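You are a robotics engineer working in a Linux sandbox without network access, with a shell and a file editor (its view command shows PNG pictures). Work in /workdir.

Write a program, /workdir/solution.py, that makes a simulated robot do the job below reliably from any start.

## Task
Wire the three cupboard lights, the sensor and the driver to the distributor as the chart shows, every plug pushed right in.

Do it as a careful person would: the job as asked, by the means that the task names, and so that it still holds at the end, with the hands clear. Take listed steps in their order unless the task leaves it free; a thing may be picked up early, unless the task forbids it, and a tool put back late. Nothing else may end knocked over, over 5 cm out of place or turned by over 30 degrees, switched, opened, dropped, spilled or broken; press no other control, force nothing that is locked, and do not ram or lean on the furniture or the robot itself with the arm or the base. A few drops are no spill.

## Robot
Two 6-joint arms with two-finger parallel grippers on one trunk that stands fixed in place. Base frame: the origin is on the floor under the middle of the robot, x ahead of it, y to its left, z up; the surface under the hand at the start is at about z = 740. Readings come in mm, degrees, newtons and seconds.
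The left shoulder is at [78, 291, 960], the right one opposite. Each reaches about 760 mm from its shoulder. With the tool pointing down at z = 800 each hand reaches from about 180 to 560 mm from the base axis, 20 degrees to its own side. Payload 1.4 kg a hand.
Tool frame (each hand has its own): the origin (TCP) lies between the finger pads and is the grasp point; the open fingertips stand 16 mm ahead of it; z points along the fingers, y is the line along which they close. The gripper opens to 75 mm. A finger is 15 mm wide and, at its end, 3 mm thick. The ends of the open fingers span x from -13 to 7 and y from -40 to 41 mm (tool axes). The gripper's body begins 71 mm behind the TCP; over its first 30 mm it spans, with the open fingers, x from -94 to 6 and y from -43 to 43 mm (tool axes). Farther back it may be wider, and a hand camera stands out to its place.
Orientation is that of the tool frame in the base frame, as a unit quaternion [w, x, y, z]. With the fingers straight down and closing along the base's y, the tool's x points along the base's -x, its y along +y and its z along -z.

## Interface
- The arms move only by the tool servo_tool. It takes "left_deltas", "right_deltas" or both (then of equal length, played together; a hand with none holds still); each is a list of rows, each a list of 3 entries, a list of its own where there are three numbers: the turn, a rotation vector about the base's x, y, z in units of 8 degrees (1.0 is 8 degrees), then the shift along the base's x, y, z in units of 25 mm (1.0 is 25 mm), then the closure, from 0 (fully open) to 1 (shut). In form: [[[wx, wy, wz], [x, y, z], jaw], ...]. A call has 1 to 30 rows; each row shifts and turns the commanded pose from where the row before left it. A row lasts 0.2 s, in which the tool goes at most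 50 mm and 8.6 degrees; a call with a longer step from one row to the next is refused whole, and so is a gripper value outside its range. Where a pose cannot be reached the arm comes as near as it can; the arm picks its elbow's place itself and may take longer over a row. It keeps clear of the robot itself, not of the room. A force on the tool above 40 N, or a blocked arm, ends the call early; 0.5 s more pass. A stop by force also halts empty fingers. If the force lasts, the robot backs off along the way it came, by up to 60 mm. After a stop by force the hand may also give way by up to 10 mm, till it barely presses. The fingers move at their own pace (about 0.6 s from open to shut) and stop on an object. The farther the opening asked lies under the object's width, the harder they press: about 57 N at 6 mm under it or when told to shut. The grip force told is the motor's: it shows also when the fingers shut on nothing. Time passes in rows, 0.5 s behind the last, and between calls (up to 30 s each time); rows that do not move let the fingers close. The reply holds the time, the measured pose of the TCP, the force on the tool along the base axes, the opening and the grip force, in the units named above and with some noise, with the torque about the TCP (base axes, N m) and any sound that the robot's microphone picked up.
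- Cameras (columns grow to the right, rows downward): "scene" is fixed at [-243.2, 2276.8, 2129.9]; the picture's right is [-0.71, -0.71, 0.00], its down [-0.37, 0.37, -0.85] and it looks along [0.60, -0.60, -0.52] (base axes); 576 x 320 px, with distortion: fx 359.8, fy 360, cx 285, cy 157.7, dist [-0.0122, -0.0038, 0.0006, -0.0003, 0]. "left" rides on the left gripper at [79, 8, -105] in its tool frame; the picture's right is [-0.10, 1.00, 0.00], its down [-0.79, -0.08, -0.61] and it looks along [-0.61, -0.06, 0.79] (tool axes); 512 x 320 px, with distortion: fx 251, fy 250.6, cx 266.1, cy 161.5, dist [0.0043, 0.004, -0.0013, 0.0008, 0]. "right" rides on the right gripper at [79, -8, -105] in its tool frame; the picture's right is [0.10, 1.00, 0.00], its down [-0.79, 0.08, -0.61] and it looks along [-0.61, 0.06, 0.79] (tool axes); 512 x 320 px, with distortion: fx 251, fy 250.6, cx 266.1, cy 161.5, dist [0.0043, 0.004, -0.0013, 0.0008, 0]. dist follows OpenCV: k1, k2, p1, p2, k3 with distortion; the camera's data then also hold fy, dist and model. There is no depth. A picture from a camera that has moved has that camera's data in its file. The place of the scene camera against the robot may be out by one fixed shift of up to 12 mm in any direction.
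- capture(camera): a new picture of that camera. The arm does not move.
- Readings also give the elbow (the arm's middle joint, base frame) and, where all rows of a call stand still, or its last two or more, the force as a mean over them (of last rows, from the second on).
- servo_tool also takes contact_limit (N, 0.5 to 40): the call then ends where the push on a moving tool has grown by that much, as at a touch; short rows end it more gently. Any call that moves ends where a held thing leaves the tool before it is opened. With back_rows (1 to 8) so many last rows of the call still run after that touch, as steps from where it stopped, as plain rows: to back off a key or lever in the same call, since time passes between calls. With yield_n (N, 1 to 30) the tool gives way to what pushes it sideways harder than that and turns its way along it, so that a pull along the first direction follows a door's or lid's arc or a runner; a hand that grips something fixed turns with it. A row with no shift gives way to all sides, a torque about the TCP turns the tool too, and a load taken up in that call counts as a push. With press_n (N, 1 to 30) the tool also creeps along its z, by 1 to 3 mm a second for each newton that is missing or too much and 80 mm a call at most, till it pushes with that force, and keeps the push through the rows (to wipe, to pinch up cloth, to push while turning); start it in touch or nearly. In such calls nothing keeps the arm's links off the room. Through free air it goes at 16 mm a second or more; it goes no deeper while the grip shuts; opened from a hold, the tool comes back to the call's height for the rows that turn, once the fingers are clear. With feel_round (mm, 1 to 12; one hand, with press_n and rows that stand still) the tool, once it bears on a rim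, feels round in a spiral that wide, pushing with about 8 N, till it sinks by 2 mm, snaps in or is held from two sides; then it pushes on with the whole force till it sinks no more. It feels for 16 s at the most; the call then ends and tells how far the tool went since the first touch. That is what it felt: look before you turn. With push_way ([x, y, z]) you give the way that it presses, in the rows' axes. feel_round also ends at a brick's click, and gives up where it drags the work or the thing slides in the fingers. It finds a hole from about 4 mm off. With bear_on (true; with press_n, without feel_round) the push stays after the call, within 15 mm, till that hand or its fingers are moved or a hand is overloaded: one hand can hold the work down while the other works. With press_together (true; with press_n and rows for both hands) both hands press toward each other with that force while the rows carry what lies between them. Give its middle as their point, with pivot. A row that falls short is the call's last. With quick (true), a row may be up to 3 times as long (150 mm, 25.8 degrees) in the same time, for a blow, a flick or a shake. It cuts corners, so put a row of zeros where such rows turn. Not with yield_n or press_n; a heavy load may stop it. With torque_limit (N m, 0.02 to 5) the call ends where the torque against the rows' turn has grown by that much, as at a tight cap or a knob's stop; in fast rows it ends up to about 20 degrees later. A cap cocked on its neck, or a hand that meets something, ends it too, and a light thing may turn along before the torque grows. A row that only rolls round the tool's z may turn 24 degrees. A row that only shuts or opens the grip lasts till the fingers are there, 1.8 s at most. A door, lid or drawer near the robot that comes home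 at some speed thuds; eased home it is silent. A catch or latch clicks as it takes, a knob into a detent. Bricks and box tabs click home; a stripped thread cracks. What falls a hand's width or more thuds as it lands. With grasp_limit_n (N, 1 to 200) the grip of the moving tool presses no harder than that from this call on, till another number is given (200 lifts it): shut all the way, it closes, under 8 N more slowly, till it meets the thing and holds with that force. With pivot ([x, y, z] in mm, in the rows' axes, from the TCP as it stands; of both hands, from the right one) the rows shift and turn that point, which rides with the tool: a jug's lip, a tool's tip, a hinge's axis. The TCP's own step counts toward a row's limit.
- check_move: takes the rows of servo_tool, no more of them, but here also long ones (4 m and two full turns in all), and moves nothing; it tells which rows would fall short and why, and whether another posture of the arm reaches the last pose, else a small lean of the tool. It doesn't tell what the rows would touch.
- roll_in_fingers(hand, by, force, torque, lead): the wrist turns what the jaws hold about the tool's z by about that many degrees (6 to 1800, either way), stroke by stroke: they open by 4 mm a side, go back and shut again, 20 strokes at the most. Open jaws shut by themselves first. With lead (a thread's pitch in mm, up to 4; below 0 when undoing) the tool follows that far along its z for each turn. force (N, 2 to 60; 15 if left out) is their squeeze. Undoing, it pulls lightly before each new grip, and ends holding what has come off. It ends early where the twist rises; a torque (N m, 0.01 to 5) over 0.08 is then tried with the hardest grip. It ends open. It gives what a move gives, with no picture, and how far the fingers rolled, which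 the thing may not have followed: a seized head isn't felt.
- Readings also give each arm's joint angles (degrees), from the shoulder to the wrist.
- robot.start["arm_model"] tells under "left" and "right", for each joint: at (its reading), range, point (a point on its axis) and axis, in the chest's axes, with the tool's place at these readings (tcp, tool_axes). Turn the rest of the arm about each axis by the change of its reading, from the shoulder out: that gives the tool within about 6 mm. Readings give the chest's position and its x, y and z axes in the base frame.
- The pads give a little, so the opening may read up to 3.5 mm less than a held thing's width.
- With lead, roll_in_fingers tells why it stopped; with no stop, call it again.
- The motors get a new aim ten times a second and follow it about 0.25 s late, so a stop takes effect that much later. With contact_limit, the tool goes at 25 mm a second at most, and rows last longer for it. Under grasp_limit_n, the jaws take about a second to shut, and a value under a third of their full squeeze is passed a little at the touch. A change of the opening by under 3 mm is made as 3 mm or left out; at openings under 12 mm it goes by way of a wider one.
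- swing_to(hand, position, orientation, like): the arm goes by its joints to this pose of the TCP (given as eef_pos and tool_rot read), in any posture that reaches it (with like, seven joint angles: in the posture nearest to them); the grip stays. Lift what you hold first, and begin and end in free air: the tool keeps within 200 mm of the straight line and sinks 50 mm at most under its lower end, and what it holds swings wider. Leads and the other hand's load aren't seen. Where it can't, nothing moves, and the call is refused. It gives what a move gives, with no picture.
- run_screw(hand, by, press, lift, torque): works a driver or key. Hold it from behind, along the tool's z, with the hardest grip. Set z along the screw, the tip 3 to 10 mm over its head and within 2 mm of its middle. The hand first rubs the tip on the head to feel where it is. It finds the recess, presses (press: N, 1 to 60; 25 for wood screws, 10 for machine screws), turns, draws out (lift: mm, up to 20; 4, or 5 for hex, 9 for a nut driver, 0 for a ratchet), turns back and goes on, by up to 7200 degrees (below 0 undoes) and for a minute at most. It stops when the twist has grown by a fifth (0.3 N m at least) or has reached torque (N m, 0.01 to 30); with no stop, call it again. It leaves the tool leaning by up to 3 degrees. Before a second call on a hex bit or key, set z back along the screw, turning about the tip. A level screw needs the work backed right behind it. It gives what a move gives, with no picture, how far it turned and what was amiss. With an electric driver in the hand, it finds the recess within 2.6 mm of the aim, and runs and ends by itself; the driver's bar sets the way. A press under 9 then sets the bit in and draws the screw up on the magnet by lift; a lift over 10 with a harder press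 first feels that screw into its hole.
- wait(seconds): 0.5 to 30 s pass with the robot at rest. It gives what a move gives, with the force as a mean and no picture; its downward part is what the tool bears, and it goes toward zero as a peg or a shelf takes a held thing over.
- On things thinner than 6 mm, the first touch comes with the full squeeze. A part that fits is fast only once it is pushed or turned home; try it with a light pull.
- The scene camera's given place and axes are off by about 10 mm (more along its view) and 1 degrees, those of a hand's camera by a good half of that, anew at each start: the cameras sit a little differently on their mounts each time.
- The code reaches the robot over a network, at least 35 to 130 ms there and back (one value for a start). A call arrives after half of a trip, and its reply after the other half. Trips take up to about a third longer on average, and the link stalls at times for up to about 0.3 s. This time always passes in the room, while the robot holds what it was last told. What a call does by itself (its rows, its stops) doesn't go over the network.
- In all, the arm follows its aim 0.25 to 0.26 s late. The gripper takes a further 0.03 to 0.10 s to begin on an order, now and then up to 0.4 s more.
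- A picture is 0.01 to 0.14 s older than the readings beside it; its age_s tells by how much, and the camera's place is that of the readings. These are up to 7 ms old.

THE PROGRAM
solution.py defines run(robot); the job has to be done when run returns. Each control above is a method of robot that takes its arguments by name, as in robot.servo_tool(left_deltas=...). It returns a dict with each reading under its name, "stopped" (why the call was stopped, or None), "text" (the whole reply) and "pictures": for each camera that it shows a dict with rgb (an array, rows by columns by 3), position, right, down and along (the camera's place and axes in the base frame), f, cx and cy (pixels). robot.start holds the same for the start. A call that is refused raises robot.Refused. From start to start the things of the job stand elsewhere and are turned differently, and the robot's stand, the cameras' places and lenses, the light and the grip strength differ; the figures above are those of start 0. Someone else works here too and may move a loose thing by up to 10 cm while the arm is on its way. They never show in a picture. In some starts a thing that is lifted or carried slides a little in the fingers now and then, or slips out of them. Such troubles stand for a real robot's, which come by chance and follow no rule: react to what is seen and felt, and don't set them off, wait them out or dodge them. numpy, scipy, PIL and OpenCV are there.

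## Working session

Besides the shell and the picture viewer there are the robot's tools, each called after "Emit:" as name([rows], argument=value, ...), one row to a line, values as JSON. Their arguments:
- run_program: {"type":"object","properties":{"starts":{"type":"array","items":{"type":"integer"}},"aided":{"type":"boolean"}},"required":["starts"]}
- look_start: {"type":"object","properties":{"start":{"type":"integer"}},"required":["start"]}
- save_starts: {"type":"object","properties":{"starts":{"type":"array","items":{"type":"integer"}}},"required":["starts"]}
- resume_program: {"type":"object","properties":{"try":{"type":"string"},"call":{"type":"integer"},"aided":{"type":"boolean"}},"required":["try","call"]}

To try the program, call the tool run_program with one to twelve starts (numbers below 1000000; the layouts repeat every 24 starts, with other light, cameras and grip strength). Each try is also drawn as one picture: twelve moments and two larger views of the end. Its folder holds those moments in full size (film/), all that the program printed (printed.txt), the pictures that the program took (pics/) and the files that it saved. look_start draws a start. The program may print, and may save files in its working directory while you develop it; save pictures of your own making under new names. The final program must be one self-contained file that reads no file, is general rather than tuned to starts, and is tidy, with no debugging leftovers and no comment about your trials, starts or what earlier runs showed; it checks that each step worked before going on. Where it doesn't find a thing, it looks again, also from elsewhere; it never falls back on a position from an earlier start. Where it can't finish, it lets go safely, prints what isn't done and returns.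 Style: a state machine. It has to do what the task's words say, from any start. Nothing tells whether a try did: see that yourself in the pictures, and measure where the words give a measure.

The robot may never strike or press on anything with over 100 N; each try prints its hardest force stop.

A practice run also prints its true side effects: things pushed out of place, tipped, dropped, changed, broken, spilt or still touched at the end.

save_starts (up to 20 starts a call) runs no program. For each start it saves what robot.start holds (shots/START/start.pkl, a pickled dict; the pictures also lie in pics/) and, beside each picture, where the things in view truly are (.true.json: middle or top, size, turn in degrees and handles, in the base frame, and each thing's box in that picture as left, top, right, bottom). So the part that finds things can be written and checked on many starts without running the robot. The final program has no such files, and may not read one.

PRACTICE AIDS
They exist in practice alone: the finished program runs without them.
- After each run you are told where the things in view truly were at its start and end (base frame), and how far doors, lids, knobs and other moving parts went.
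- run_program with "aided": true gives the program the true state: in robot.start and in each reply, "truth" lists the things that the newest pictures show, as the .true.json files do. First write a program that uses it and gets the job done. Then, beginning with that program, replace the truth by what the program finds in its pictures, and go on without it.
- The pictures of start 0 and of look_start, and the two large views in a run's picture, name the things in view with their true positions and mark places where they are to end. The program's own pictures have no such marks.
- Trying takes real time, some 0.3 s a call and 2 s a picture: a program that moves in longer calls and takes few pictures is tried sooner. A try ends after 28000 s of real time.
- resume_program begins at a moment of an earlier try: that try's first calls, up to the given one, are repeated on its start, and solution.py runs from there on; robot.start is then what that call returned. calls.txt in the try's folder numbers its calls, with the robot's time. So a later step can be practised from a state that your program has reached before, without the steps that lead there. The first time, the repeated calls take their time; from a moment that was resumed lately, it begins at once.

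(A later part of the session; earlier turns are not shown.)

```bash
cd /workdir && cat src/a_geometry.py src/b_arm.py
```

```text
"""Wires three cupboard lights, a sensor and a driver to a distributor, as the chart behind them shows."""

import itertools
import math

import cv2
import numpy as np
from scipy import ndimage, sparse
from scipy.sparse import csgraph

# ----------------------------------------------------------------------------------------------------------------
# Geometry and pictures (mm; angles in degrees unless they are rotation vectors)
# ----------------------------------------------------------------------------------------------------------------

TABLE = 740.0
UP = np.array([0.0, 0.0, 1.0])
HANDS = ("left", "right")


def vec(*parts):
    return np.hstack(parts).astype(float)


def norm(v, axis=None):
    return np.linalg.norm(v, axis=axis)


def wrap(angle):
    return (angle + 180.0) % 360.0 - 180.0


def heading_of(v):
    return math.degrees(math.atan2(v[1], v[0]))


def level(heading):
    """The level unit vector with that heading."""
    return np.array([math.cos(math.radians(heading)), math.sin(math.radians(heading)), 0.0])


def skew(v):
    v = np.asarray(v, float)
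    m = np.zeros(v.shape[:-1] + (3, 3))
    m[..., 0, 1], m[..., 0, 2], m[..., 1, 2] = -v[..., 2], v[..., 1], -v[..., 0]
    return m - np.swapaxes(m, -1, -2)


def turn(rotvec):
    return cv2.Rodrigues(np.asarray(rotvec, float))[0]


def rotvec_of(rot):
    sine = 0.5 * np.array([rot[2, 1] - rot[1, 2], rot[0, 2] - rot[2, 0], rot[1, 0] - rot[0, 1]])
    if np.trace(rot) > 2.9:
        return sine * (1.0 + sine @ sine / 6.0)
    return cv2.Rodrigues(rot)[0].ravel()


def nearest_rotation(m):
    u, _, vt = np.linalg.svd(np.asarray(m, float))
    return u @ vt


def from_quaternion(q):
    q = np.asarray(q, float) / norm(q)
    k = skew(q[1:])
    return np.eye(3) + 2.0 * q[0] * k + 2.0 * k @ k


def frame(heading, pitch=0.0, roll=0.0):
    """Axes of a thing that points along heading, its nose raised by pitch, its top leaning to the right by roll."""
    heading, pitch, roll = np.radians([heading, pitch, roll])
    return turn([0, 0, heading]) @ turn([0, -pitch, 0]) @ turn([roll, 0, 0])


def tool_axes(heading, tilt=0.0, roll=0.0):
    """The tool's axes with the camera behind it and the fingers slanting forward from straight down by tilt."""
    return frame(heading, 0.0, roll) @ frame(0.0, tilt) @ np.diag([-1.0, 1.0, -1.0])


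def blur(image, sigma):
    return cv2.GaussianBlur(image, (0, 0), sigma)


def masked_blur(image, weight, sigma):
    total = blur(weight, sigma) + 1e-4
    if image.ndim == 3:
        weight, total = weight[..., None], total[..., None]
    return blur(image * weight, sigma) / total


def disc(radius):
    return cv2.getStructuringElement(cv2.MORPH_ELLIPSE, (2 * radius + 1, 2 * radius + 1))


def grow(mask, radius):
    return cv2.dilate(mask.astype(np.uint8), disc(radius)) > 0


def shrink(mask, radius):
    return cv2.erode(mask.astype(np.uint8), disc(radius)) > 0


def lookup(image, u, v):
    """Bilinear samples of an image at any number of places."""
    shape, count = np.shape(u), np.size(u)
    padded = np.zeros((2, -(-count // 1024) * 1024), np.float32)
    padded[0, :count], padded[1, :count] = np.ravel(u), np.ravel(v)
    values = cv2.remap(image, *padded.reshape(2, -1, 1024), cv2.INTER_LINEAR, borderMode=cv2.BORDER_REPLICATE)
    return values.reshape((-1,) + image.shape[2:])[:count].reshape(shape + image.shape[2:])


class Grid:
    """A raster on a plane: cell [row, column] lies at origin + step * (row * down + column * right)."""

    def __init__(self, origin, down, right, shape, step=1.0):
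        self.origin, self.down, self.right = vec(origin), vec(down), vec(right)
        self.shape, self.step = shape, step

    def place(self, row, column):
        return self.origin + self.step * (np.multiply.outer(row, self.down) + np.multiply.outer(column, self.right))

    def points(self):
        return self.place(*np.indices(self.shape))

    def cell(self, points):
        offset = (points - self.origin) / self.step
        return offset @ self.down, offset @ self.right


# The finger as (z, front x, thickness) in the tool frame, from its end to the gripper's body.
FINGER = ((16.0, -5.5, 2.5), (-12.0, -31.0, 7.5), (-36.0, -53.0, 16.0), (-52.0, -80.0, 22.0), (-62.0, -94.0, 22.0))
FINGER_BACK = 6.5
FINGERTIP = np.array([FINGER_BACK, 0.0, FINGER[0][0]])


def finger_slices(gap):
    """The corners of the convex pieces of both fingers and of the gripper's body, in the tool frame."""
    pieces = [np.array([(x, side * (gap / 2 + y), z) for z, front, thick in pair
                        for x in (front, FINGER_BACK) for y in (0.0, thick)])
              for side in (-1, 1) for pair in zip(FINGER, FINGER[1:])]
    half = max(45.0, gap / 2 + 22.0)
    return pieces + [np.array(list(itertools.product((-94.0, 7.0), (-half, half), (-57.0, -80.0))))]


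class View:
    """A picture of a hand's camera with the arm's posture and the best estimate of where the camera was."""

    def __init__(self, picture, arm):
        self.arm, self.gap, self.posture = arm, arm.gap, arm.posture()
        self.rgb = np.ascontiguousarray(picture["rgb"])
        self.log = np.log(self.rgb.astype(np.float32) + 10.0)
        self.lens = np.array([[picture["f"], 0, picture["cx"]], [0, picture.get("fy", picture["f"]), picture["cy"]],
                              [0, 0, 1.0]])
        self.dist = vec(picture.get("dist", np.zeros(5)))
        self.slack = np.zeros(6)
        self.update()

    def update(self):
        """Places the tool and the camera by the arm's model and this picture's own correction."""
        tcp, axes = self.arm.true_pose(self.posture)
        eye, lens_axes = self.arm.camera()
        spin = turn(self.slack[3:])
        self.tool = spin @ axes
        self.eye, self.axes = tcp + axes @ eye + self.slack[:3], self.tool @ lens_axes
        self.tcp = self.eye - self.tool @ eye
        self._open = None

    def project(self, points):
        local = (points - self.eye) @ self.axes
        depth = np.maximum(local[..., 2], 1.0)
        x, y = np.clip(local[..., 0] / depth, -3, 3), np.clip(local[..., 1] / depth, -3, 3)
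        k1, k2, p1, p2, k3 = self.dist
        r2 = np.minimum(x * x + y * y, 2.0)
        radial = 1 + r2 * (k1 + r2 * (k2 + r2 * k3))
        u = self.lens[0, 0] * (x * radial + 2 * p1 * x * y + p2 * (r2 + 2 * x * x)) + self.lens[0, 2]
        v = self.lens[1, 1] * (y * radial + p1 * (r2 + 2 * y * y) + 2 * p2 * x * y) + self.lens[1, 2]
        return np.where(local[..., 2] > 1.0, u, -1e3), v

    def undistort(self, pixels):
        return cv2.undistortPoints(np.reshape(pixels, (-1, 1, 2)).astype(float), self.lens, self.dist).reshape(-1, 2)

    def on_plane(self, pixels, point, normal=UP):
        """Where the rays through these pixels meet a plane."""
        flat = self.undistort(pixels)
        rays = np.c_[flat, np.ones(len(flat))] @ self.axes.T
        return self.eye + rays * (((point - self.eye) @ normal) / (rays @ normal))[:, None]

    def hand_mask(self):
        mask = np.zeros(self.rgb.shape[:2], np.uint8)
        for piece in finger_slices(self.gap):
            corners = np.column_stack(self.project(self.tcp + piece @ self.tool.T))
            cv2.fillConvexPoly(mask, cv2.convexHull(np.round(corners * 8).astype(np.int32)), 1, shift=3)
        return mask

    def open_mask(self):
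        """1 where the picture shows the room and 0 on the hand itself and at the rim."""
        if self._open is None:
            self._open = (~grow(self.hand_mask(), self.arm.hand_margin)).astype(np.float32)
            self._open[[0, -1]] = self._open[:, [0, 1, -1]] = 0.0
        return self._open

    def sample(self, points, image=None):
        """The colours (logarithmic, unless another image is given) at these points and whether they are in view."""
        u, v = self.project(points)
        return lookup(self.log if image is None else image, u, v), lookup(self.open_mask(), u, v) > 0.99


def greenness(log_rgb):
    return log_rgb[..., 1] - 0.5 * (log_rgb[..., 0] + log_rgb[..., 2])
# ----------------------------------------------------------------------------------------------------------------
# The arm: kinematics, a model of how the hand truly lies, and motion
# ----------------------------------------------------------------------------------------------------------------

JOINTS = [0, 1, 3, 4, 5, 6]
# The model's unknowns: joint offsets, sag under gravity, turn of the camera, shift of the hand, height of the stand.
OFFSET, SAG, CAMERA_TURN, HAND_SHIFT, STAND = slice(0, 6), slice(6, 10), slice(10, 13), slice(13, 16), 16
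MODEL_MEAN = vec(0.0, -0.6, 0.3, np.zeros(3), 0.3, 0.1, 2.2, 2.7, np.zeros(3), 2.6, 0.0, -2.8, 1.5)
MODEL_SPREAD = vec(0.8, 0.6, 0.6, 2.0, 2.0, 1.5, 0.1, 0.15, 0.4, 1.5, [0.4] * 3, [0.6] * 3, 1.0)
GEAR_PLAY = vec(0.18, 0.07, 0.0, 0.0, 0.05, 0.04)


class Chain:
    """The kinematics of one arm, as its motors read it."""

    def __init__(self, start, hand):
        model = start["arm_model"][hand]
        chest, axes = vec(start["chest position"]), nearest_rotation(np.transpose(start["chest axes"]))
        self.at, self.range = vec(model["at"])[JOINTS], np.array(model["range"], float)[JOINTS]
        self.points = np.array(model["point"], float)[JOINTS] @ axes.T + chest
        self.axes = np.array(model["axis"], float)[JOINTS] @ axes.T
        self.axes /= norm(self.axes, 1)[:, None]
        self.tcp = axes @ vec(model["tcp"]) + chest
        self.tool = axes @ nearest_rotation(np.transpose(model["tool_axes"]))

    def forward(self, q):
        """The tool's place and axes, and a point on each joint's axis with that axis."""
        rot, shift = np.eye(3), np.zeros(3)
        points, axes = np.empty((6, 3)), np.empty((6, 3))
        for j, angle in enumerate(np.radians(q - self.at)):
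            points[j], axes[j] = rot @ self.points[j] + shift, rot @ self.axes[j]
            rot = rot @ turn(self.axes[j] * angle)
            shift = points[j] - rot @ self.points[j]
        return rot @ self.tcp + shift, rot @ self.tool, points, axes

    def guess(self, tcp, tool):
        """The first posture, swung toward this place and with the hand turned to these axes."""
        swing = wrap(heading_of(tcp - self.points[0]) - heading_of(self.tcp - self.points[0]))
        spin = heading_of(tool[:, 1]) - heading_of(self.tool[:, 1]) - swing
        return wrap(self.at + vec(swing, np.zeros(4), spin) * self.axes[:, 2])

    def inverse(self, tcp, tool, guess=None):
        """The joint angles nearest to guess for this pose, and by how much they miss it."""
        q, miss = self.guess(tcp, tool) if guess is None else vec(guess), np.inf
        for _ in range(40):
            at, rot, points, axes = self.forward(q)
            error = vec(tcp - at, 200.0 * rotvec_of(tool @ rot.T))
            miss, before = norm(error), miss
            if miss < 0.02 or abs(before - miss) < 0.002 * miss:
                break
            jacobian = np.vstack([np.einsum("jab,jb->aj", skew(axes), at - points), 200.0 * axes.T])
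            step = np.degrees(jacobian.T @ np.linalg.solve(jacobian @ jacobian.T + 25.0 * np.eye(6), error))
            q = np.clip(q + step * min(1.0, 20.0 / np.abs(step).max()), self.range[:, 0], self.range[:, 1])
        return q, miss

    def room(self, q):
        """How many degrees the joints are from their limits and the elbow from being stretched out."""
        return min((q - self.range[:, 0] - [0, 0, 20, 0, 0, 0]).min(), (self.range[:, 1] - q).min())

    def load(self, q):
        """The torque of gravity on each joint, in units of the hand's weight at 300 mm."""
        tcp, tool, points, axes = self.forward(q)
        masses = ((1, (points[1] + points[2]) / 2, 1.0), (2, (points[2] + points[3]) / 2, 0.8), (3, points[3], 0.4),
                  (5, tcp + tool @ [-15.0, 0.0, -110.0], 1.0))
        torque = np.zeros(6)
        for last, centre, mass in masses:
            arm = centre - points[:last + 1]
            torque[:last + 1] += mass * (axes[:last + 1, 1] * arm[:, 0] - axes[:last + 1, 0] * arm[:, 1])
        return torque / 300.0


class Arm:
    """What is known about one arm: its readings, the pose last commanded and the model of its errors."""

    def __init__(self, start, hand):
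        self.hand, self.side = hand, 1.0 if hand == "left" else -1.0
        self.chain = Chain(start, hand)
        self.model = MODEL_MEAN.copy()
        self.aim = None
        self.read(start)
        self.aim = self.q.copy()
        self.jaw = 0.0
        picture = start["pictures"][hand]
        tcp, tool = self.chain.forward(self.q)[:2]
        self.lens_axes = nearest_rotation(tool.T @ np.transpose([picture[k] for k in ("right", "down", "along")]))
        self.eye = self.told_eye = tool.T @ (vec(picture["position"]) - tcp)
        self.hand_margin = 22

    def read(self, reply):
        joints = vec(reply[self.hand + "_joint angles"])[JOINTS]
        tcp, tool = vec(reply[self.hand + "_eef_pos"]), from_quaternion(reply[self.hand + "_tool_rot"])
        at, rot, points, axes = self.chain.forward(joints)
        jacobian = np.vstack([np.einsum("jab,jb->aj", skew(axes), at - points) / 0.15, axes.T / 0.0012])
        error = vec((tcp - at) / 0.15, rotvec_of(tool @ rot.T) / 0.0012)
        self.q = joints + np.degrees(np.linalg.solve(jacobian.T @ jacobian + np.eye(6) / 0.0008 ** 2,
                                                     jacobian.T @ error))
        self.gap, self.force = float(reply[self.hand + "_finger_gap"]), vec(reply[self.hand + "_ft_force"])

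    def read_picture(self, picture):
        """Takes the posture from the camera's place, since the arm creeps on for a moment after a move."""
        tool = nearest_rotation(np.transpose([picture[k] for k in ("right", "down", "along")])) @ self.lens_axes.T
        self.q = self.chain.inverse(vec(picture["position"]) - tool @ self.told_eye, tool, self.q)[0]

    def posture(self):
        return self.q - GEAR_PLAY * np.tanh(4.0 * (self.aim - self.q))

    def bend(self, q):
        """How far the links stand from the angles that their motors read."""
        return self.model[OFFSET] + vec(0.0, self.model[SAG], 0.0) * self.chain.load(q)

    def true_pose(self, q=None):
        q = self.posture() if q is None else q
        tcp, tool = self.chain.forward(q + self.bend(q))[:2]
        return tcp + tool @ self.model[HAND_SHIFT] + UP * self.model[STAND], tool

    def solve(self, tcp, tool, guess=None):
        """The motor angles that truly give this pose, and by how much they miss it."""
        tcp = tcp - tool @ self.model[HAND_SHIFT] - UP * self.model[STAND]
        links, miss = self.chain.inverse(tcp, tool, guess)
        return links - self.bend(links - self.bend(links)), miss

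    def camera(self):
        """The camera's place and axes in the tool frame; it is turned about the fingertips, which it sees."""
        spin = turn(np.radians(self.model[CAMERA_TURN]))
        return FINGERTIP + spin @ (self.eye - FINGERTIP), spin @ self.lens_axes

    def camera_jacobian(self, view):
        """How the camera shifts (mm) and turns (radians) with each unknown of the model."""
        points, axes = self.chain.forward(view.posture + self.bend(view.posture))[2:]
        unit = math.radians(1.0)
        jacobian = np.zeros((6, len(self.model)))
        jacobian[:, OFFSET] = unit * np.hstack([np.cross(axes, view.eye - points), axes]).T
        jacobian[:, SAG] = jacobian[:, 1:5] * self.chain.load(view.posture)[1:5]
        lever = view.eye - view.tcp - view.tool @ FINGERTIP
        jacobian[:, CAMERA_TURN] = unit * np.hstack([np.cross(view.tool.T, lever), view.tool.T]).T
        jacobian[:3, HAND_SHIFT] = view.tool
        jacobian[2, STAND] = 1.0
        return jacobian
```

```bash
cd /workdir && cat src/c_calibration.py src/d_motion.py
```

```text
# ----------------------------------------------------------------------------------------------------------------
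# Calibration: the cameras' mounts from the fingertips, the arms' models from marks seen in several pictures
# ----------------------------------------------------------------------------------------------------------------

TIP_HALF_THICKNESS = 0.8
BOX_TOP = TABLE + 44.0
SLACK_SPREAD = vec([0.5] * 3, [math.radians(0.12)] * 3)
WORK_AREA = Grid((840, 620, TABLE), (-1, 0, 0), (0, -1, 0), (700, 1240))


def find_mount(arm, views):
    """Moves the arm's camera to where both open fingertips are seen as they are. Tells whether they were found."""
    view, zoom = views[-1], 4
    brightest = np.max([v.rgb.mean(2, dtype=np.float32) for v in views], 0)
    tips = np.array([FINGERTIP + [0, side * (view.gap / 2 + TIP_HALF_THICKNESS), 0] for side in (-1, 1)])
    pixels = []
    for u, v in zip(*view.project(view.tcp + tips @ view.tool.T)):
        corner = np.array([int(u) - 36, int(v) - 36])
        patch = cv2.resize(brightest[corner[1]:corner[1] + 90, corner[0]:corner[0] + 72], None, fx=zoom, fy=zoom,
                           interpolation=cv2.INTER_CUBIC)
        dark = np.percentile(patch[-10 * zoom:], 10)
        light = min(np.percentile(patch[:14 * zoom], 5), dark + 70.0)
        labels = ndimage.label(patch < 0.5 * (dark + light))[0]
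        bottom = labels[-1][labels[-1] > 0]
        if light < dark + 20 or not len(bottom):
            return False
        rows, columns = np.nonzero(labels == np.bincount(bottom).argmax())
        top = rows.min()
        if top < 6 * zoom or not 4 * zoom < np.sum(rows == top + 3 * zoom) < 12 * zoom:
            return False
        pixels.append(corner + (np.array([columns[rows <= top + zoom].mean(), top - 0.5]) + 0.5) / zoom - 0.5)
    rays = np.c_[view.undistort(pixels), np.ones(2)] @ arm.lens_axes.T
    across = [np.eye(3) - np.outer(ray, ray) / (ray @ ray) for ray in rays]
    eye = np.linalg.solve(sum(across), sum(a @ tip for a, tip in zip(across, tips)))
    note('tips', np.round(pixels, 1).tolist(), eye - arm.told_eye, [norm(a @ (tip - eye)).round(2) for a, tip in zip(across, tips)])  #DBG
    if norm(eye - arm.told_eye) > 20 or max(norm(a @ (tip - eye)) for a, tip in zip(across, tips)) > 1.5:
        return False
    arm.eye, arm.hand_margin = eye, 4
    return True


class Marks:
    """The distinct spots in one picture: specks on the table and print on the boxes."""

    def __init__(self, view):
        self.view = view
        grid = WORK_AREA
        points = grid.points()[::4, ::4]
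        near = view.sample(points)[1] & (norm(points - view.eye, 2) < 2.6 * (view.eye[2] - TABLE))
        self.pixels, self.places = np.zeros((0, 2)), np.zeros((0, 3))
        self.looks, self.on_table = np.zeros((0, 128), np.float32), np.zeros(0, bool)
        if near.sum() < 100:
            return
        (top, bottom), (left, right) = [4 * np.array([index.min(), index.max()]) for index in np.nonzero(near)]
        grid = Grid(grid.place(top, left), grid.down, grid.right, (bottom - top + 1, right - left + 1))
        points = grid.points()
        colour, seen = view.sample(points, blur(view.log, 0.6))
        seen &= norm(points - view.eye, 2) < 2.6 * (view.eye[2] - TABLE)
        weight = seen.astype(np.float32)
        grey = colour.mean(2)
        relief = (grey - masked_blur(grey, weight, 10)) * weight
        image = np.uint8(128 + 127 * np.tanh(4 * relief))
        table = shrink(table_mask(colour, seen) & (np.abs(blur(relief, 2)) < 0.15), 6)
        sift = cv2.SIFT_create(0, 3, 0.015, 8, 1.6)
        found = {spot.pt: spot for spot in sift.detect(image, shrink(seen, 4).astype(np.uint8)) if spot.size < 12}
        ranked = sorted(found.values(), key=lambda spot: -spot.response)
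        plain = [spot for spot in ranked if table[int(spot.pt[1]), int(spot.pt[0])]][:250]
        spots = plain + [spot for spot in ranked if not table[int(spot.pt[1]), int(spot.pt[0])]][:200]
        if not spots:
            return
        for spot in spots:
            spot.angle = 0
        spots, self.looks = sift.compute(image, spots)
        columns, rows = np.transpose([spot.pt for spot in spots]) - 0.25
        self.on_table = table[rows.astype(int), columns.astype(int)]
        self.places = grid.place(rows, columns)
        self.pixels = np.column_stack(view.project(self.places))

    def match(self, other):
        """Index pairs of the spots that both pictures show."""
        pairs = []
        if min(len(self.looks), len(other.looks)) < 8:
            return pairs
        for height, on_table in ((0.0, True), (BOX_TOP - TABLE, False)):
            mine, theirs = [np.flatnonzero(marks.on_table == on_table) for marks in (self, other)]
            if min(len(mine), len(theirs)) < 8:
                continue
            a, b = [marks.view.on_plane(marks.pixels[index], UP * (TABLE + height))[:, :2]
                    for marks, index in ((self, mine), (other, theirs))]
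            first, second = self.looks[mine], other.looks[theirs]
            unlike = (first ** 2).sum(1)[:, None] + (second ** 2).sum(1) - 2 * first @ second.T
            unlike[norm(a[:, None] - b, 2) > 55] = 1e7
            best = unlike.argmin(1)
            least, next_least = np.partition(unlike, 1, axis=1)[:, :2].T
            good = np.flatnonzero((least < 0.72 * next_least) & (least < 280 ** 2)
                                  & (unlike.argmin(0)[best] == np.arange(len(mine))))
            if len(good) < 7:
                continue
            mapping, agree = cv2.estimateAffine2D(a[good], b[best[good]], ransacReprojThreshold=2.5)
            if mapping is not None and agree.sum() >= 6 and np.abs(mapping[:, :2] - np.eye(2)).max() < 0.2:
                good = good[agree.ravel() > 0]
                pairs += zip(mine[good], theirs[best[good]])
        return pairs


def table_mask(colour, seen):
    """Where a rectified picture shows the green top of the table."""
    smooth = masked_blur(colour, seen.astype(np.float32), 3)
    green = greenness(smooth)
    return seen & (green > 0.5 * np.percentile(green[seen], 80)) & (green > 0.03) & (smooth.mean(2) > 3.9)


class Survey:
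    """Fits both arms' models so that all pictures agree on where the marks are (bundle adjustment)."""

    def __init__(self, arms):
        self.arms, self.marks, self.links = list(arms), [], []

    def add(self, view):
        marks = Marks(view)
        start = np.cumsum([0] + [len(m.pixels) for m in self.marks])
        for other, first in zip(self.marks, start):
            self.links += [(start[-1] + mine, first + theirs) for mine, theirs in marks.match(other)]
        self.marks.append(marks)

    def tracks(self):
        """For each sighting of a mark seen more than once: its picture, its mark, its ray and whether on the table."""
        views = np.repeat(np.arange(len(self.marks)), [len(m.pixels) for m in self.marks])
        graph = sparse.coo_matrix((np.ones(len(self.links)), np.transpose(self.links)), shape=(len(views),) * 2)
        labels = csgraph.connected_components(graph, directed=False)[1]
        keep = np.bincount(labels)[labels] > 1
        rays = np.vstack([m.view.undistort(m.pixels) for m in self.marks if len(m.pixels)])
        on_table = np.concatenate([m.on_table for m in self.marks])
        return views[keep], np.unique(labels[keep], return_inverse=True)[1], rays[keep], on_table[keep]

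    def fit(self, rounds=14, tolerance=16.0):
        """Returns how many sightings agree with the fit for each arm."""
        if not self.links:
            return [0] * len(self.arms)
        views = [m.view for m in self.marks]
        which, mark, rays, on_table = self.tracks()
        count, size = np.bincount(mark), len(MODEL_MEAN)
        flat = np.bincount(mark, on_table) > 0
        height = np.where(flat, TABLE, BOX_TOP)
        eyes, axes = np.array([v.eye for v in views])[which], np.array([v.axes for v in views])[which]
        way = np.einsum("nij,nj->ni", axes, np.c_[rays, np.ones(len(rays))])
        hits = eyes + way * ((height[mark] - eyes[:, 2]) / way[:, 2])[:, None]
        places = np.column_stack([np.bincount(mark, hits[:, k]) / count for k in range(3)])
        owner = np.array([self.arms.index(v.arm) for v in views])
        shared = size * len(self.arms)
        stiffness = vec(np.tile(MODEL_SPREAD, len(self.arms)), np.tile(SLACK_SPREAD, len(views))) ** -2.0
        for step in range(rounds):
            scale = max(0.6, tolerance * 0.7 ** step)
            eyes, axes = np.array([v.eye for v in views])[which], np.array([v.axes for v in views])[which]
            offset = places[mark] - eyes
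            local = np.einsum("nji,nj->ni", axes, offset)
            focal = views[0].lens[0, 0]
            error = focal * (local[:, :2] / local[:, 2:] - rays)
            weight = 1.0 / (0.5 * np.sqrt(1 + (norm(error, 1) / scale) ** 2))
            by_local = np.concatenate([np.broadcast_to(np.eye(2), (len(rays), 2, 2)),
                                       -(local[:, :2] / local[:, 2:])[..., None]], 2)
            by_place = (weight * focal / local[:, 2])[:, None, None] * by_local @ axes.transpose(0, 2, 1)
            by_camera = np.concatenate([-by_place, by_place @ skew(offset)], 2)
            by_model = by_camera @ np.array([v.arm.camera_jacobian(v) for v in views])[which]
            cameras = sparse.hstack([block_rows(by_model, owner[which], len(self.arms)),
                                     block_rows(by_camera, which, len(views))]).tocsr()
            points = block_rows(by_place, mark, len(count))
            error = error * weight[:, None]
            lifted = places[:, 2] - height
            hold = np.where(flat, 0.4 ** -2.0 / (1 + (lifted / scale) ** 2), 15.0 ** -2.0)
            blocks = np.tile(np.eye(3) * 1e-6, (len(count), 1, 1))
            np.add.at(blocks, mark, by_place.transpose(0, 2, 1) @ by_place)
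            blocks[:, 2, 2] += hold
            inverse = sparse.block_diag(np.linalg.inv(blocks), format="csr")
            pull = points.T @ error.ravel() + np.outer(hold * lifted, UP).ravel()
            mixed = cameras.T @ points
            strain = vec(*[arm.model - MODEL_MEAN for arm in self.arms], *[v.slack for v in views])
            normal = (cameras.T @ cameras - mixed @ inverse @ mixed.T).toarray() + np.diag(stiffness)
            change = -np.linalg.solve(normal, cameras.T @ error.ravel() + stiffness * strain - mixed @ (inverse @ pull))
            places -= (inverse @ (pull + mixed.T @ change)).reshape(-1, 3)
            for arm, part in zip(self.arms, change[:shared].reshape(-1, size)):
                arm.model += part
            for view, part in zip(views, change[shared:].reshape(-1, 6)):
                view.slack += part
                view.update()
        agree = norm(error, 1) / weight < 1.0
        self.debug = dict(places=places, flat=flat, count=count, agree=np.bincount(which, agree, len(views)), err=norm(error, 1) / weight)  #DBG
        return [int(agree[owner[which] == k].sum()) for k in range(len(self.arms))]


def block_rows(blocks, columns, count):
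    """A sparse matrix with one of these blocks in each block row, in the given block column."""
    return sparse.bsr_matrix((blocks, columns, np.arange(len(blocks) + 1)),
                             shape=(len(blocks) * blocks.shape[1], count * blocks.shape[2])).tocsr()
# ----------------------------------------------------------------------------------------------------------------
# Motion: straight paths, and the joints' friction taken out by feed-forward and by closing the loop
# ----------------------------------------------------------------------------------------------------------------

FRICTION = vec(0.22, 0.65, 0.52, 0.45, 0.36, 0.33)
STICKINESS = vec(0.12, 0.17, 0.28, 0.22, 0.13, 0.15)
FULL_GAP, MOST_ROWS, ROW_TURN = 75.0, 30, 7.0


class Trouble(Exception):
    """A step did not work out."""


class Rig:
    """Moves the arms and takes their pictures."""

    def __init__(self, robot):
        self.robot = robot
        self.arms = [Arm(robot.start, hand) for hand in HANDS]

    def play(self, arm, aims, **options):
        """Commands these motor angles, one to a row. Returns why the rows ended early, if they did."""
        for first in range(0, len(aims), MOST_ROWS):
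            part = np.vstack([arm.aim, aims[first:first + MOST_ROWS]])
            poses = [arm.chain.forward(q)[:2] for q in part]
            rows = [[(np.degrees(rotvec_of(tool @ last_tool.T)) / 8.0).tolist(), ((tcp - last) / 25.0).tolist(), arm.jaw]
                    for (last, last_tool), (tcp, tool) in zip(poses, poses[1:])]
            try:
                reply = self.robot.servo_tool(**{arm.hand + "_deltas": rows}, **options)
            except self.robot.Refused as refusal:
                raise Trouble(f"a move was refused: {refusal}") from refusal
            arm.aim = part[-1]
            for each in self.arms:
                each.read(reply)
            stopped = reply["stopped"] or ("out of reach" if "out of reach" in reply["text"] else None)
            if stopped:
                line = np.vstack([np.linspace(a, b, 20) for a, b in zip(part, part[1:])])
                arm.aim = line[norm(line - arm.q, 1).argmin()]
                return stopped
        return None

    @staticmethod
    def path(arm, poses, speed):
        """Motor angles, a row apart, that lead through these poses of the tool on straight lines."""
        knots, rows = [arm.q], [0.0]
        for tcp, tool in poses:
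            start, (goal, miss) = knots[-1], arm.solve(tcp, tool)
            if miss > 2.0:
                raise Trouble(f"the {arm.hand} hand cannot reach {np.round(tcp).tolist()}")
            origin = arm.true_pose(start)[0]
            for part in np.linspace(0, 1, 2 + int(norm(tcp - origin) / 25 + np.abs(goal - start).max() / 12))[1:]:
                q = start + part * (goal - start)
                straight, miss = arm.solve(origin + part * (tcp - origin), arm.true_pose(q)[1], q)
                knots.append(straight if miss < 1.0 else q)
                (a, a_tool), (b, b_tool) = [arm.chain.forward(k)[:2] for k in knots[-2:]]
                angle = math.degrees(norm(rotvec_of(b_tool @ a_tool.T)))
                rows.append(rows[-1] + max(norm(b - a) / speed, angle / ROW_TURN, 1e-6))
        pace = np.cumsum([0.5] + [1.0] * math.ceil(rows[-1] - 1.3) + [0.55, 0.25])
        return np.transpose([np.interp(pace / pace[-1] * rows[-1], rows, joint) for joint in np.transpose(knots)])

    def follow(self, arm, path, **options):
        """Plays a path with each joint's aim ahead of it by that joint's friction."""
        way, aims = np.clip((arm.aim - arm.q) / FRICTION, -1, 1), []
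        for before, q in zip(np.vstack([arm.q, path]), path):
            way = np.clip(way + (q - before) / 0.06, -1, 1)
            aims.append(q + FRICTION * way)
        stopped = self.play(arm, aims, **options)
        if not stopped:
            drift = arm.aim - arm.q - FRICTION * way
            arm.aim = arm.aim - drift * (0.2 if np.abs(drift).max() < 1.2 else 1.0)
        return stopped

    def move(self, arm, *poses, speed=38.0):
        """Goes through these poses of the tool, in free air."""
        stopped = self.follow(arm, self.path(arm, poses, speed))
        if stopped:
            raise Trouble(f"the {arm.hand} arm was stopped: {stopped}")

    def settle(self, arm, tcp, tool, tolerance=(1.0, 1.0, 1.0), axes=np.eye(3), tip=FINGERTIP, **options):
        """Nudges the joints that promise most until a point of the tool is in place, along the given axes."""
        scale = np.diag(1.0 / vec(tolerance)) @ axes.T
        for attempt in range(13):
            at, rot = arm.true_pose()
            points, joints = arm.chain.forward(arm.q)[2:]
            error = vec(scale @ (tcp + tool @ tip - at - rot @ tip), np.degrees(rotvec_of(tool @ rot.T)) / 2.5)
            note("   settle", attempt, error.round(1))  #DBG
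            if norm(error) < 1.0 + 0.06 * attempt or attempt == 12:
                return norm(error) < 2.0
            effect = np.vstack([scale @ np.radians(np.cross(joints, at + rot @ tip - points)).T, joints.T / 2.5])
            plans = []
            for used in itertools.product((0.0, 1.0), repeat=6):
                part = effect * used
                step = np.linalg.solve(part.T @ part + 0.05 * np.eye(6), part.T @ error)
                plans.append((3.0 * norm(error - part @ step) ** 2 + norm(part * STICKINESS) ** 2, step))
            step = min(plans[1:], key=lambda plan: plan[0])[1]
            way, lag = np.sign(step) * (np.abs(step) > 0.01), arm.aim - arm.q
            lag = np.where(way, way * np.maximum(0.8 * FRICTION, way * lag), np.clip(lag, -FRICTION / 2, FRICTION / 2))
            aim = arm.q + step + lag
            if self.play(arm, np.linspace(arm.aim, aim, 3 + int(np.abs(step).max()))[1:], **options):
                return False

    def grip(self, arm, gap):
        """Opens or shuts the fingers where they are."""
        arm.jaw = float(np.clip(1.0 - gap / FULL_GAP, 0.0, 1.0))
        self.play(arm, [arm.aim] * 3)

    def look(self, arm):
        picture = self.robot.capture(camera=arm.hand)["pictures"][arm.hand]
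        arm.read_picture(picture)
        return View(picture, arm)
```

```bash
cd /workdir && cat src/e_board.py src/g_leads.py
```

```text
# ----------------------------------------------------------------------------------------------------------------
# The board. Its frame: ahead of the boxes' faces, to the left of the distributor's middle, and height
# ----------------------------------------------------------------------------------------------------------------

SOCKET_HEIGHT, PLATE_TOP = TABLE + 31.0, TABLE + 18.0
PLATE = (-4.0, -276.0, 344.0)  # front, right end, left end
LAMPS = (297.0, 213.0, -223.0)
SENSOR, DRIVER = 139.0, -144.0
TERMINALS = {"S": 80.0, "1": 48.0, "2": 16.0, "3": -16.0, "4": -48.0, "IN": -80.0}
# Each box as (middle, width, depth, brightness).
BOXES = [(left, 70, 80, 0.55) for left in LAMPS] + [(SENSOR, 50, 50, -0.4), (0, 200, 56, 1.0), (DRIVER, 60, 110, 1.0)]
BACK_WALL = 112.0  # the chart and other tall things stand behind this


def mosaic(views, points, image_of=lambda view: view.log, sharpness=4.0, least=0.0):
    """What the views show at these points, the near and steep ones counting most, and how well each point is seen."""
    total, weights, best = 0.0, 1e-12, 0.0
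    for view in views:
        values, seen = view.sample(points, image_of(view))
        offset = view.eye - points
        quality = seen * np.maximum(200.0 * offset[..., 2] / (offset ** 2).sum(-1), 0.0)
        weight = (quality > least) * quality ** sharpness
        total, weights, best = total + values * weight[..., None], weights + weight, np.maximum(best, quality)
    return (total / weights[..., None]).astype(np.float32), best


def colourfulness(log_rgb):
    return norm(log_rgb - log_rgb.mean(-1, keepdims=True), -1)


class Board:
    """Where the plate with the lamps, the sensor, the distributor and the driver lies."""

    def __init__(self, origin, heading):
        self.origin, self.heading = vec(origin[:2], 0.0), heading

    @property
    def axes(self):
        return frame(self.heading)

    def place(self, ahead, left, height=SOCKET_HEIGHT):
        return self.origin + np.stack(np.broadcast_arrays(ahead, left, height), -1) @ self.axes.T

    def local(self, points):
        return (points - self.origin) @ self.axes

    def plan(self, ahead, left, height, shape, step=1.0):
        """A level raster, seen from the robot, that starts at this far left corner."""
        return Grid(self.place(ahead, left, height), -self.axes[:, 0], -self.axes[:, 1], shape, step)

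    @staticmethod
    def pattern(step):
        """The tops of the boxes as (brightness, colourfulness), from 84 mm ahead and 340 mm left."""
        ahead, left = np.meshgrid(84 - np.arange(0, 88, step), 340 - np.arange(0, 604, step), indexing="ij")
        picture = np.zeros(ahead.shape + (2,), np.float32)
        picture[..., 0] = 0.3
        for middle, width, depth, brightness in BOXES:
            picture[(abs(left - middle) < width / 2) & (ahead > 0) & (ahead < depth), 0] = brightness
        for middle in LAMPS:
            picture[np.hypot(left - middle, ahead - 52) < 25, 0] = 1.1
            picture[(abs(left - middle) < 28) & (abs(ahead - 12.5) < 8.5), 1] = 0.8
        return picture

    @classmethod
    def find(cls, views):
        """The board where the pattern of its boxes fits best, and how well it fits (1 at the most)."""
        best = (-1.0, cls((450.0, 0.0), 0.0))
        for step, turns, depth, width in ((6.0, np.arange(-60, 61, 3.0), 400, 800), (2.0, np.arange(-3, 3.1, 0.5), 100, 360)):
            pattern, around = blur(cls.pattern(step), 0.7), best[1]
            for heading in around.heading + turns:
                grid = cls(around.origin, heading).plan(depth + 20, width + 30, BOX_TOP,
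                                                        (int(2 * depth / step) - 2, int(2 * width / step)), step)
                colour, quality = mosaic(views, grid.points())
                picture = np.dstack([colour.mean(2), 2.0 * np.minimum(colourfulness(colour), 0.4)])
                picture[quality == 0] = np.median(picture[quality > 0], 0) if quality.any() else 0.0
                fits = np.nan_to_num(cv2.matchTemplate(blur(picture, 0.7), pattern, cv2.TM_CCOEFF_NORMED))
                row, column = np.unravel_index(fits.argmax(), fits.shape)
                if fits.max() > best[0] or best[1] is around:
                    best = (fits.max(), cls(grid.place(row + 84 / step, column + 340 / step), heading))
        return best[1], best[0]

    def sight(self, view, left, reach):
        """Where the view shows the open socket that is expected here, as (left, height) on the faces, or None."""
        step, half = 0.5, int((reach + 7) / 0.5)
        offsets = step * np.arange(-half, half + 1)
        colour, seen = view.sample(self.place(0.0, left + offsets, SOCKET_HEIGHT + offsets[:, None]))
        grey = colour.mean(2)
        distance = np.hypot(offsets, offsets[:, None])
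        usable = shrink(seen, 7) & (distance <= reach)
        if not usable.any():
            return None
        weight = seen.astype(np.float32)
        depth = np.where(usable, masked_blur(grey, weight, 7.0) - masked_blur(grey, weight, 2.5), -1.0)
        row, column = np.unravel_index(depth.argmax(), depth.shape)
        around = np.hypot(offsets - offsets[column], offsets[:, None] - offsets[row])
        rim = grey[seen & (around > 4.5) & (around < 6.5)]
        contrast = np.median(rim) - grey[row, column]
        if contrast < 0.2 or np.percentile(rim, 90) - np.percentile(rim, 10) > 0.6 * contrast:
            return None
        mass = np.maximum(np.median(rim) - 0.4 * contrast - grey, 0.0) * (around < 5.0)
        if (mass[~shrink(seen, 1)] > 0).any():
            return None
        return np.array([left + (mass * offsets).sum() / mass.sum(),
                         SOCKET_HEIGHT + (mass * offsets[:, None]).sum() / mass.sum()])

    def sightings(self, view, sockets, reach):
        """(socket, where it is seen) for those of these sockets that the view shows near and square enough."""
        eye = self.local(view.eye)
        near = [left for left in sockets if 0.55 * norm(eye - [0, left, SOCKET_HEIGHT]) < -eye[0] < 290]
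        return [(left, seen) for left in near if (seen := self.sight(view, left, reach)) is not None]

    def refine(self, views, sockets):
        """Moves the board to where its sockets are seen. Returns how many sightings agree."""
        agree = 0
        for reach in (8.0, 5.0, 3.0):
            rows, errors = [], []
            for view in views:
                eye = self.local(view.eye)
                for left, seen in self.sightings(view, sockets, reach):
                    slope = (eye[1:] - seen) / -eye[0]
                    rows += [[slope[0], 1.0, -slope[0] * left, 0.0], [slope[1], 0.0, -slope[1] * left, 1.0]]
                    errors += list(seen - [left, SOCKET_HEIGHT])
            if len(errors) < 12:
                return 0
            rows, errors, weight = np.array(rows), np.array(errors), np.ones(len(errors))
            for _ in range(6):
                shift = np.linalg.solve(rows.T * weight @ rows + np.diag([0.01, 0.01, 500.0, 4.0]),
                                        rows.T * weight @ errors)
                weight = 1.0 / (1.0 + (errors - rows @ shift) ** 2)
            self.origin, self.heading = self.place(shift[0], shift[1], 0.0), self.heading + math.degrees(shift[2])
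            agree = int((weight > 0.4).sum() // 2)
            note("board", self.origin, round(self.heading, 2), shift, len(errors) // 2, agree, (1.48 * np.median(abs(errors - rows @ shift))).round(2))  #DBG
        return agree

    def clearance(self, points):
        """How far each point is from the table, the board and the things behind it."""
        ahead, left, height = np.moveaxis(self.local(points), -1, 0)
        beside = np.maximum(np.maximum(left - PLATE[2], PLATE[1] - left), 0.0)

        def outside(front, top):
            gaps = np.stack([front - ahead, height - top, np.where(beside > 0, beside, -np.inf)])
            return np.where(gaps.max(0) > 0, norm(np.maximum(gaps, 0.0), 0), gaps.max(0))

        return np.minimum.reduce([height - TABLE, BACK_WALL - ahead, outside(PLATE[0], PLATE_TOP),
                                  outside(0.0, BOX_TOP), outside(25.0, BOX_TOP + 6.0)])
# ----------------------------------------------------------------------------------------------------------------
# Plugs and leads on the table. A plug's frame: the middle of its body, x along the pin
# ----------------------------------------------------------------------------------------------------------------

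COLOURS = WHITE, BLACK, RED = ("white", "black", "red")
HALF_LENGTH, HALF_WIDTH, TAIL, CABLE_RADIUS = 13.0, 6.5, 10.0, 1.75
PIN = {WHITE: 10.0, BLACK: 15.0, RED: 10.0}
TABLE_FRONT, TABLE_RIGHT, TABLE_LEFT = -248.0, -440.0, 505.0
BODY = np.array(list(itertools.product((-HALF_LENGTH, HALF_LENGTH), *[(-HALF_WIDTH, HALF_WIDTH)] * 2)))


class Plug:
    """A plug and how it lies; fit tells how clearly it was seen."""

    def __init__(self, colour, centre, axes, fit=0.0):
        self.colour, self.centre, self.axes, self.fit = colour, vec(centre), axes, fit

    @property
    def heading(self):
        return heading_of(self.axes[:, 0])

    def place(self, along, left=0.0, up=0.0):
        return self.centre + np.stack(np.broadcast_arrays(along, left, up), -1) @ self.axes.T

    def __repr__(self):  #DBG
        return f"<{self.colour} {self.centre.round(1)} h{self.heading:.0f} f{self.fit:.2f}>"  #DBG


def on_table(local, margin=0.0):
    """Whether these places, in the board's frame, lie on the free part of the table."""
    ahead, left = local[..., 0], local[..., 1]
    plate = (ahead > PLATE[0] - margin) & (left > PLATE[1] - margin) & (left < PLATE[2] + margin)
    return ((ahead > TABLE_FRONT + margin) & (ahead < BACK_WALL - margin) & (left > TABLE_RIGHT + margin)
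            & (left < TABLE_LEFT - margin) & ~plate)


def paints(view, board):
    """How white, black and red each pixel is against the table around it, in three channels of about 0 to 1."""
    small = cv2.resize(view.log, None, fx=0.25, fy=0.25, interpolation=cv2.INTER_AREA)
    pixels = 4.0 * np.indices(small.shape[:2])[::-1].reshape(2, -1).T + 1.5
    places = view.on_plane(pixels, UP * TABLE)
    table = on_table(board.local(places), 3.0) & ((places - view.eye) @ view.axes[:, 2] > 0)
    table = (table.reshape(small.shape[:2]) & shrink(view.open_mask(), 4)[2::4, 2::4]).astype(np.float32)
    if table.sum() < 30:
        return np.zeros_like(view.log)
    typical = np.median(small[table > 0], 0)
    ground = np.broadcast_to(typical, small.shape)
    for spread, sigma in ((0.25, 8.0), (0.14, 4.0), (0.1, 3.0)):
        weight = table * np.exp(-((small - ground) ** 2).mean(2) / spread ** 2)
        ground = (blur(small * weight[..., None], sigma) + 0.02 * ground) / (blur(weight, sigma) + 0.02)[..., None]
    relief = blur(view.log, 0.5) - cv2.resize(ground, view.rgb.shape[1::-1], interpolation=cv2.INTER_LINEAR)
    light, red = relief.mean(2), (relief[..., 0] - relief[..., 1:].mean(2) - 0.25) / 0.7
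    other = 1.0 - np.clip(2.0 * red, 0.0, 1.0)
    return np.dstack([np.clip(light / 0.45, -0.25, 1.2) * other, np.clip((-light - 0.3) / 0.7, -0.25, 1.2) * other,
                      np.clip(red, 0.0, 1.2)])


def plug_fit(view, image, centres, axes, margin):
    """How well plugs in these poses fit one channel of a view's paints, and what share of each one is in view."""
    eye = np.einsum("nij,ni->nj", axes, view.eye - centres)

    def shade(points):
        values, seen = view.sample(centres[:, None] + np.einsum("nij,pj->npi", axes, points), image)
        return values, seen.astype(np.float32)

    def step(points, normal):
        (inner, seen), (outer, seen_too) = shade(points - margin * normal), shade(points + margin * normal)
        return ((inner - outer) * seen * seen_too).sum(1) / np.maximum((seen * seen_too).sum(1), 0.5 * len(points))

    top, seen = shade(np.array([(x, y, HALF_WIDTH) for x in np.linspace(-10, 10, 5) for y in (-4, 0, 4)]))
    top = np.minimum(top, 1.0)
    fit = (top * seen).sum(1) / np.maximum(seen.sum(1), 1.0)
    for axis, sign in itertools.product((0, 1), (-1, 1)):
        normal, half = sign * np.eye(3)[axis], BODY[-1, axis]
        spots = np.linspace(-11, 11, 7) if axis else (-5.0, -3.5, 3.5, 5.0)
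        edge = half * normal + np.outer(spots, np.eye(3)[1 - axis])
        shown = np.clip((eye @ normal - half) / np.maximum(eye[:, 2], 1.0) * HALF_WIDTH / margin, 0.0, 1.0)
        upper, lower = step(edge + HALF_WIDTH * UP, normal), step(edge - (HALF_WIDTH - 1.0) * UP, normal)
        fit = fit + (0.4 if axis else 0.3) * (np.maximum(upper, -0.1) + shown * np.maximum(lower, 0.0))
    for weight, spots in ((0.35, [(-16, -2, 2), (-16, 2, 2), (-19, 0, 3), (-22, 0, 2), (-27, 0, 0), (-32, 0, -1)]),
                          (-0.35, [(17, -3.5, 0), (17, 3.5, 0), (21, 0, 0), (26, 0, 0), (30, 0, 0), (34, 0, -1)])):
        values, there = shade(np.array(spots, float))
        fit = fit + weight * (np.clip(values, 0.0, 1.0) * there).mean(1)
    return fit, seen.mean(1)


class Scan:
    """What some views of the table show of the plugs and leads."""

    def __init__(self, views, board):
        self.views, self.board = views, board
        self.paints = {view: paints(view, board) for view in views}

    def picture(self, grid):
        """The paints on a raster, and how well each cell is seen."""
        return mosaic(self.views, grid.points(), self.paints.get)

    def fits(self, colour, centres, axes, margin):
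        middle = centres.mean(0)
        rated = [(view.sample(middle)[1] * (view.eye[2] - TABLE) / norm(view.eye - middle) ** 2, view) for view in self.views]
        total, weights = np.zeros(len(centres)), np.full(len(centres), 1e-30)
        for quality, view in sorted(rated, key=lambda pair: -pair[0])[:3]:
            if quality > 0:
                image = np.ascontiguousarray(self.paints[view][..., COLOURS.index(colour)])
                fit, share = plug_fit(view, image, centres, axes, margin)
                weight = quality ** 2 * (share.mean() ** 4 + 1e-3)
                total, weights = total + weight * fit, weights + weight
        return total / weights

    def search(self, plug, reach, step, turns, margin):
        """The best of the poses around that of a plug."""
        shifts = np.arange(-reach, reach + 0.01, step)
        centres = plug.place(*np.meshgrid(shifts, shifts)).reshape(-1, 3)
        axes = np.array([frame(plug.heading + angle) for angle in turns])
        centres, axes = np.repeat(centres, len(axes), 0), np.tile(axes, (len(centres), 1, 1))
        fits = self.fits(plug.colour, centres, axes, margin)
        return Plug(plug.colour, centres[fits.argmax()], axes[fits.argmax()], fits.max())

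    def sharpen(self, plug):
        plug = self.search(plug, 3.0, 1.0, np.arange(-12, 13, 4), 1.6)
        return self.search(plug, 1.0, 0.5, np.arange(-3, 4, 1.5), 1.2)

    def plugs(self, colour, around=None, reach=None):
        """All that may be plugs of a colour, the clearest first."""
        if around is None:
            grid = self.board.plan(60, TABLE_LEFT, TABLE + 11.0, (215, 630), 1.5)
        else:
            grid = Grid(vec(around[:2] + reach, TABLE + 11.0), (-1, 0, 0), (0, -1, 0), (int(reach / 0.75),) * 2, 1.5)
        picture, quality = self.picture(grid)
        inside = on_table(self.board.local(grid.points()), -4.0) & (quality > 0.2)
        solid = blur(cv2.morphologyEx(np.clip(picture[..., COLOURS.index(colour)], 0, 1) * inside, cv2.MORPH_OPEN, disc(2)), 3.0)
        peaks = np.argwhere((solid == cv2.dilate(solid, disc(5))) & (solid > 0.12))
        found = []
        for row, column in sorted(peaks, key=lambda peak: -solid[tuple(peak)])[:16]:
            plug = Plug(colour, vec(grid.place(row, column)[:2], TABLE + HALF_WIDTH), np.eye(3))
            plug = self.search(plug, 6.0, 2.0, np.arange(0, 360, 15), 2.2)
            reverse = Plug(colour, plug.centre, frame(plug.heading + 180))
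            found.append(max(self.sharpen(plug), self.sharpen(reverse), key=lambda each: each.fit))
        distinct = []
        for plug in sorted(found, key=lambda each: -each.fit):
            if on_table(self.board.local(plug.centre), 2.0) and not any(overlap(plug, other) for other in distinct):
                distinct.append(plug)
        return distinct


def overlap(plug, other):
    axis, other_axis = [each.place(np.linspace(-14, 8, 6)) for each in (plug, other)]
    return norm(axis[:, None, :2] - other_axis[:, :2], 2).min() < 8.0
```

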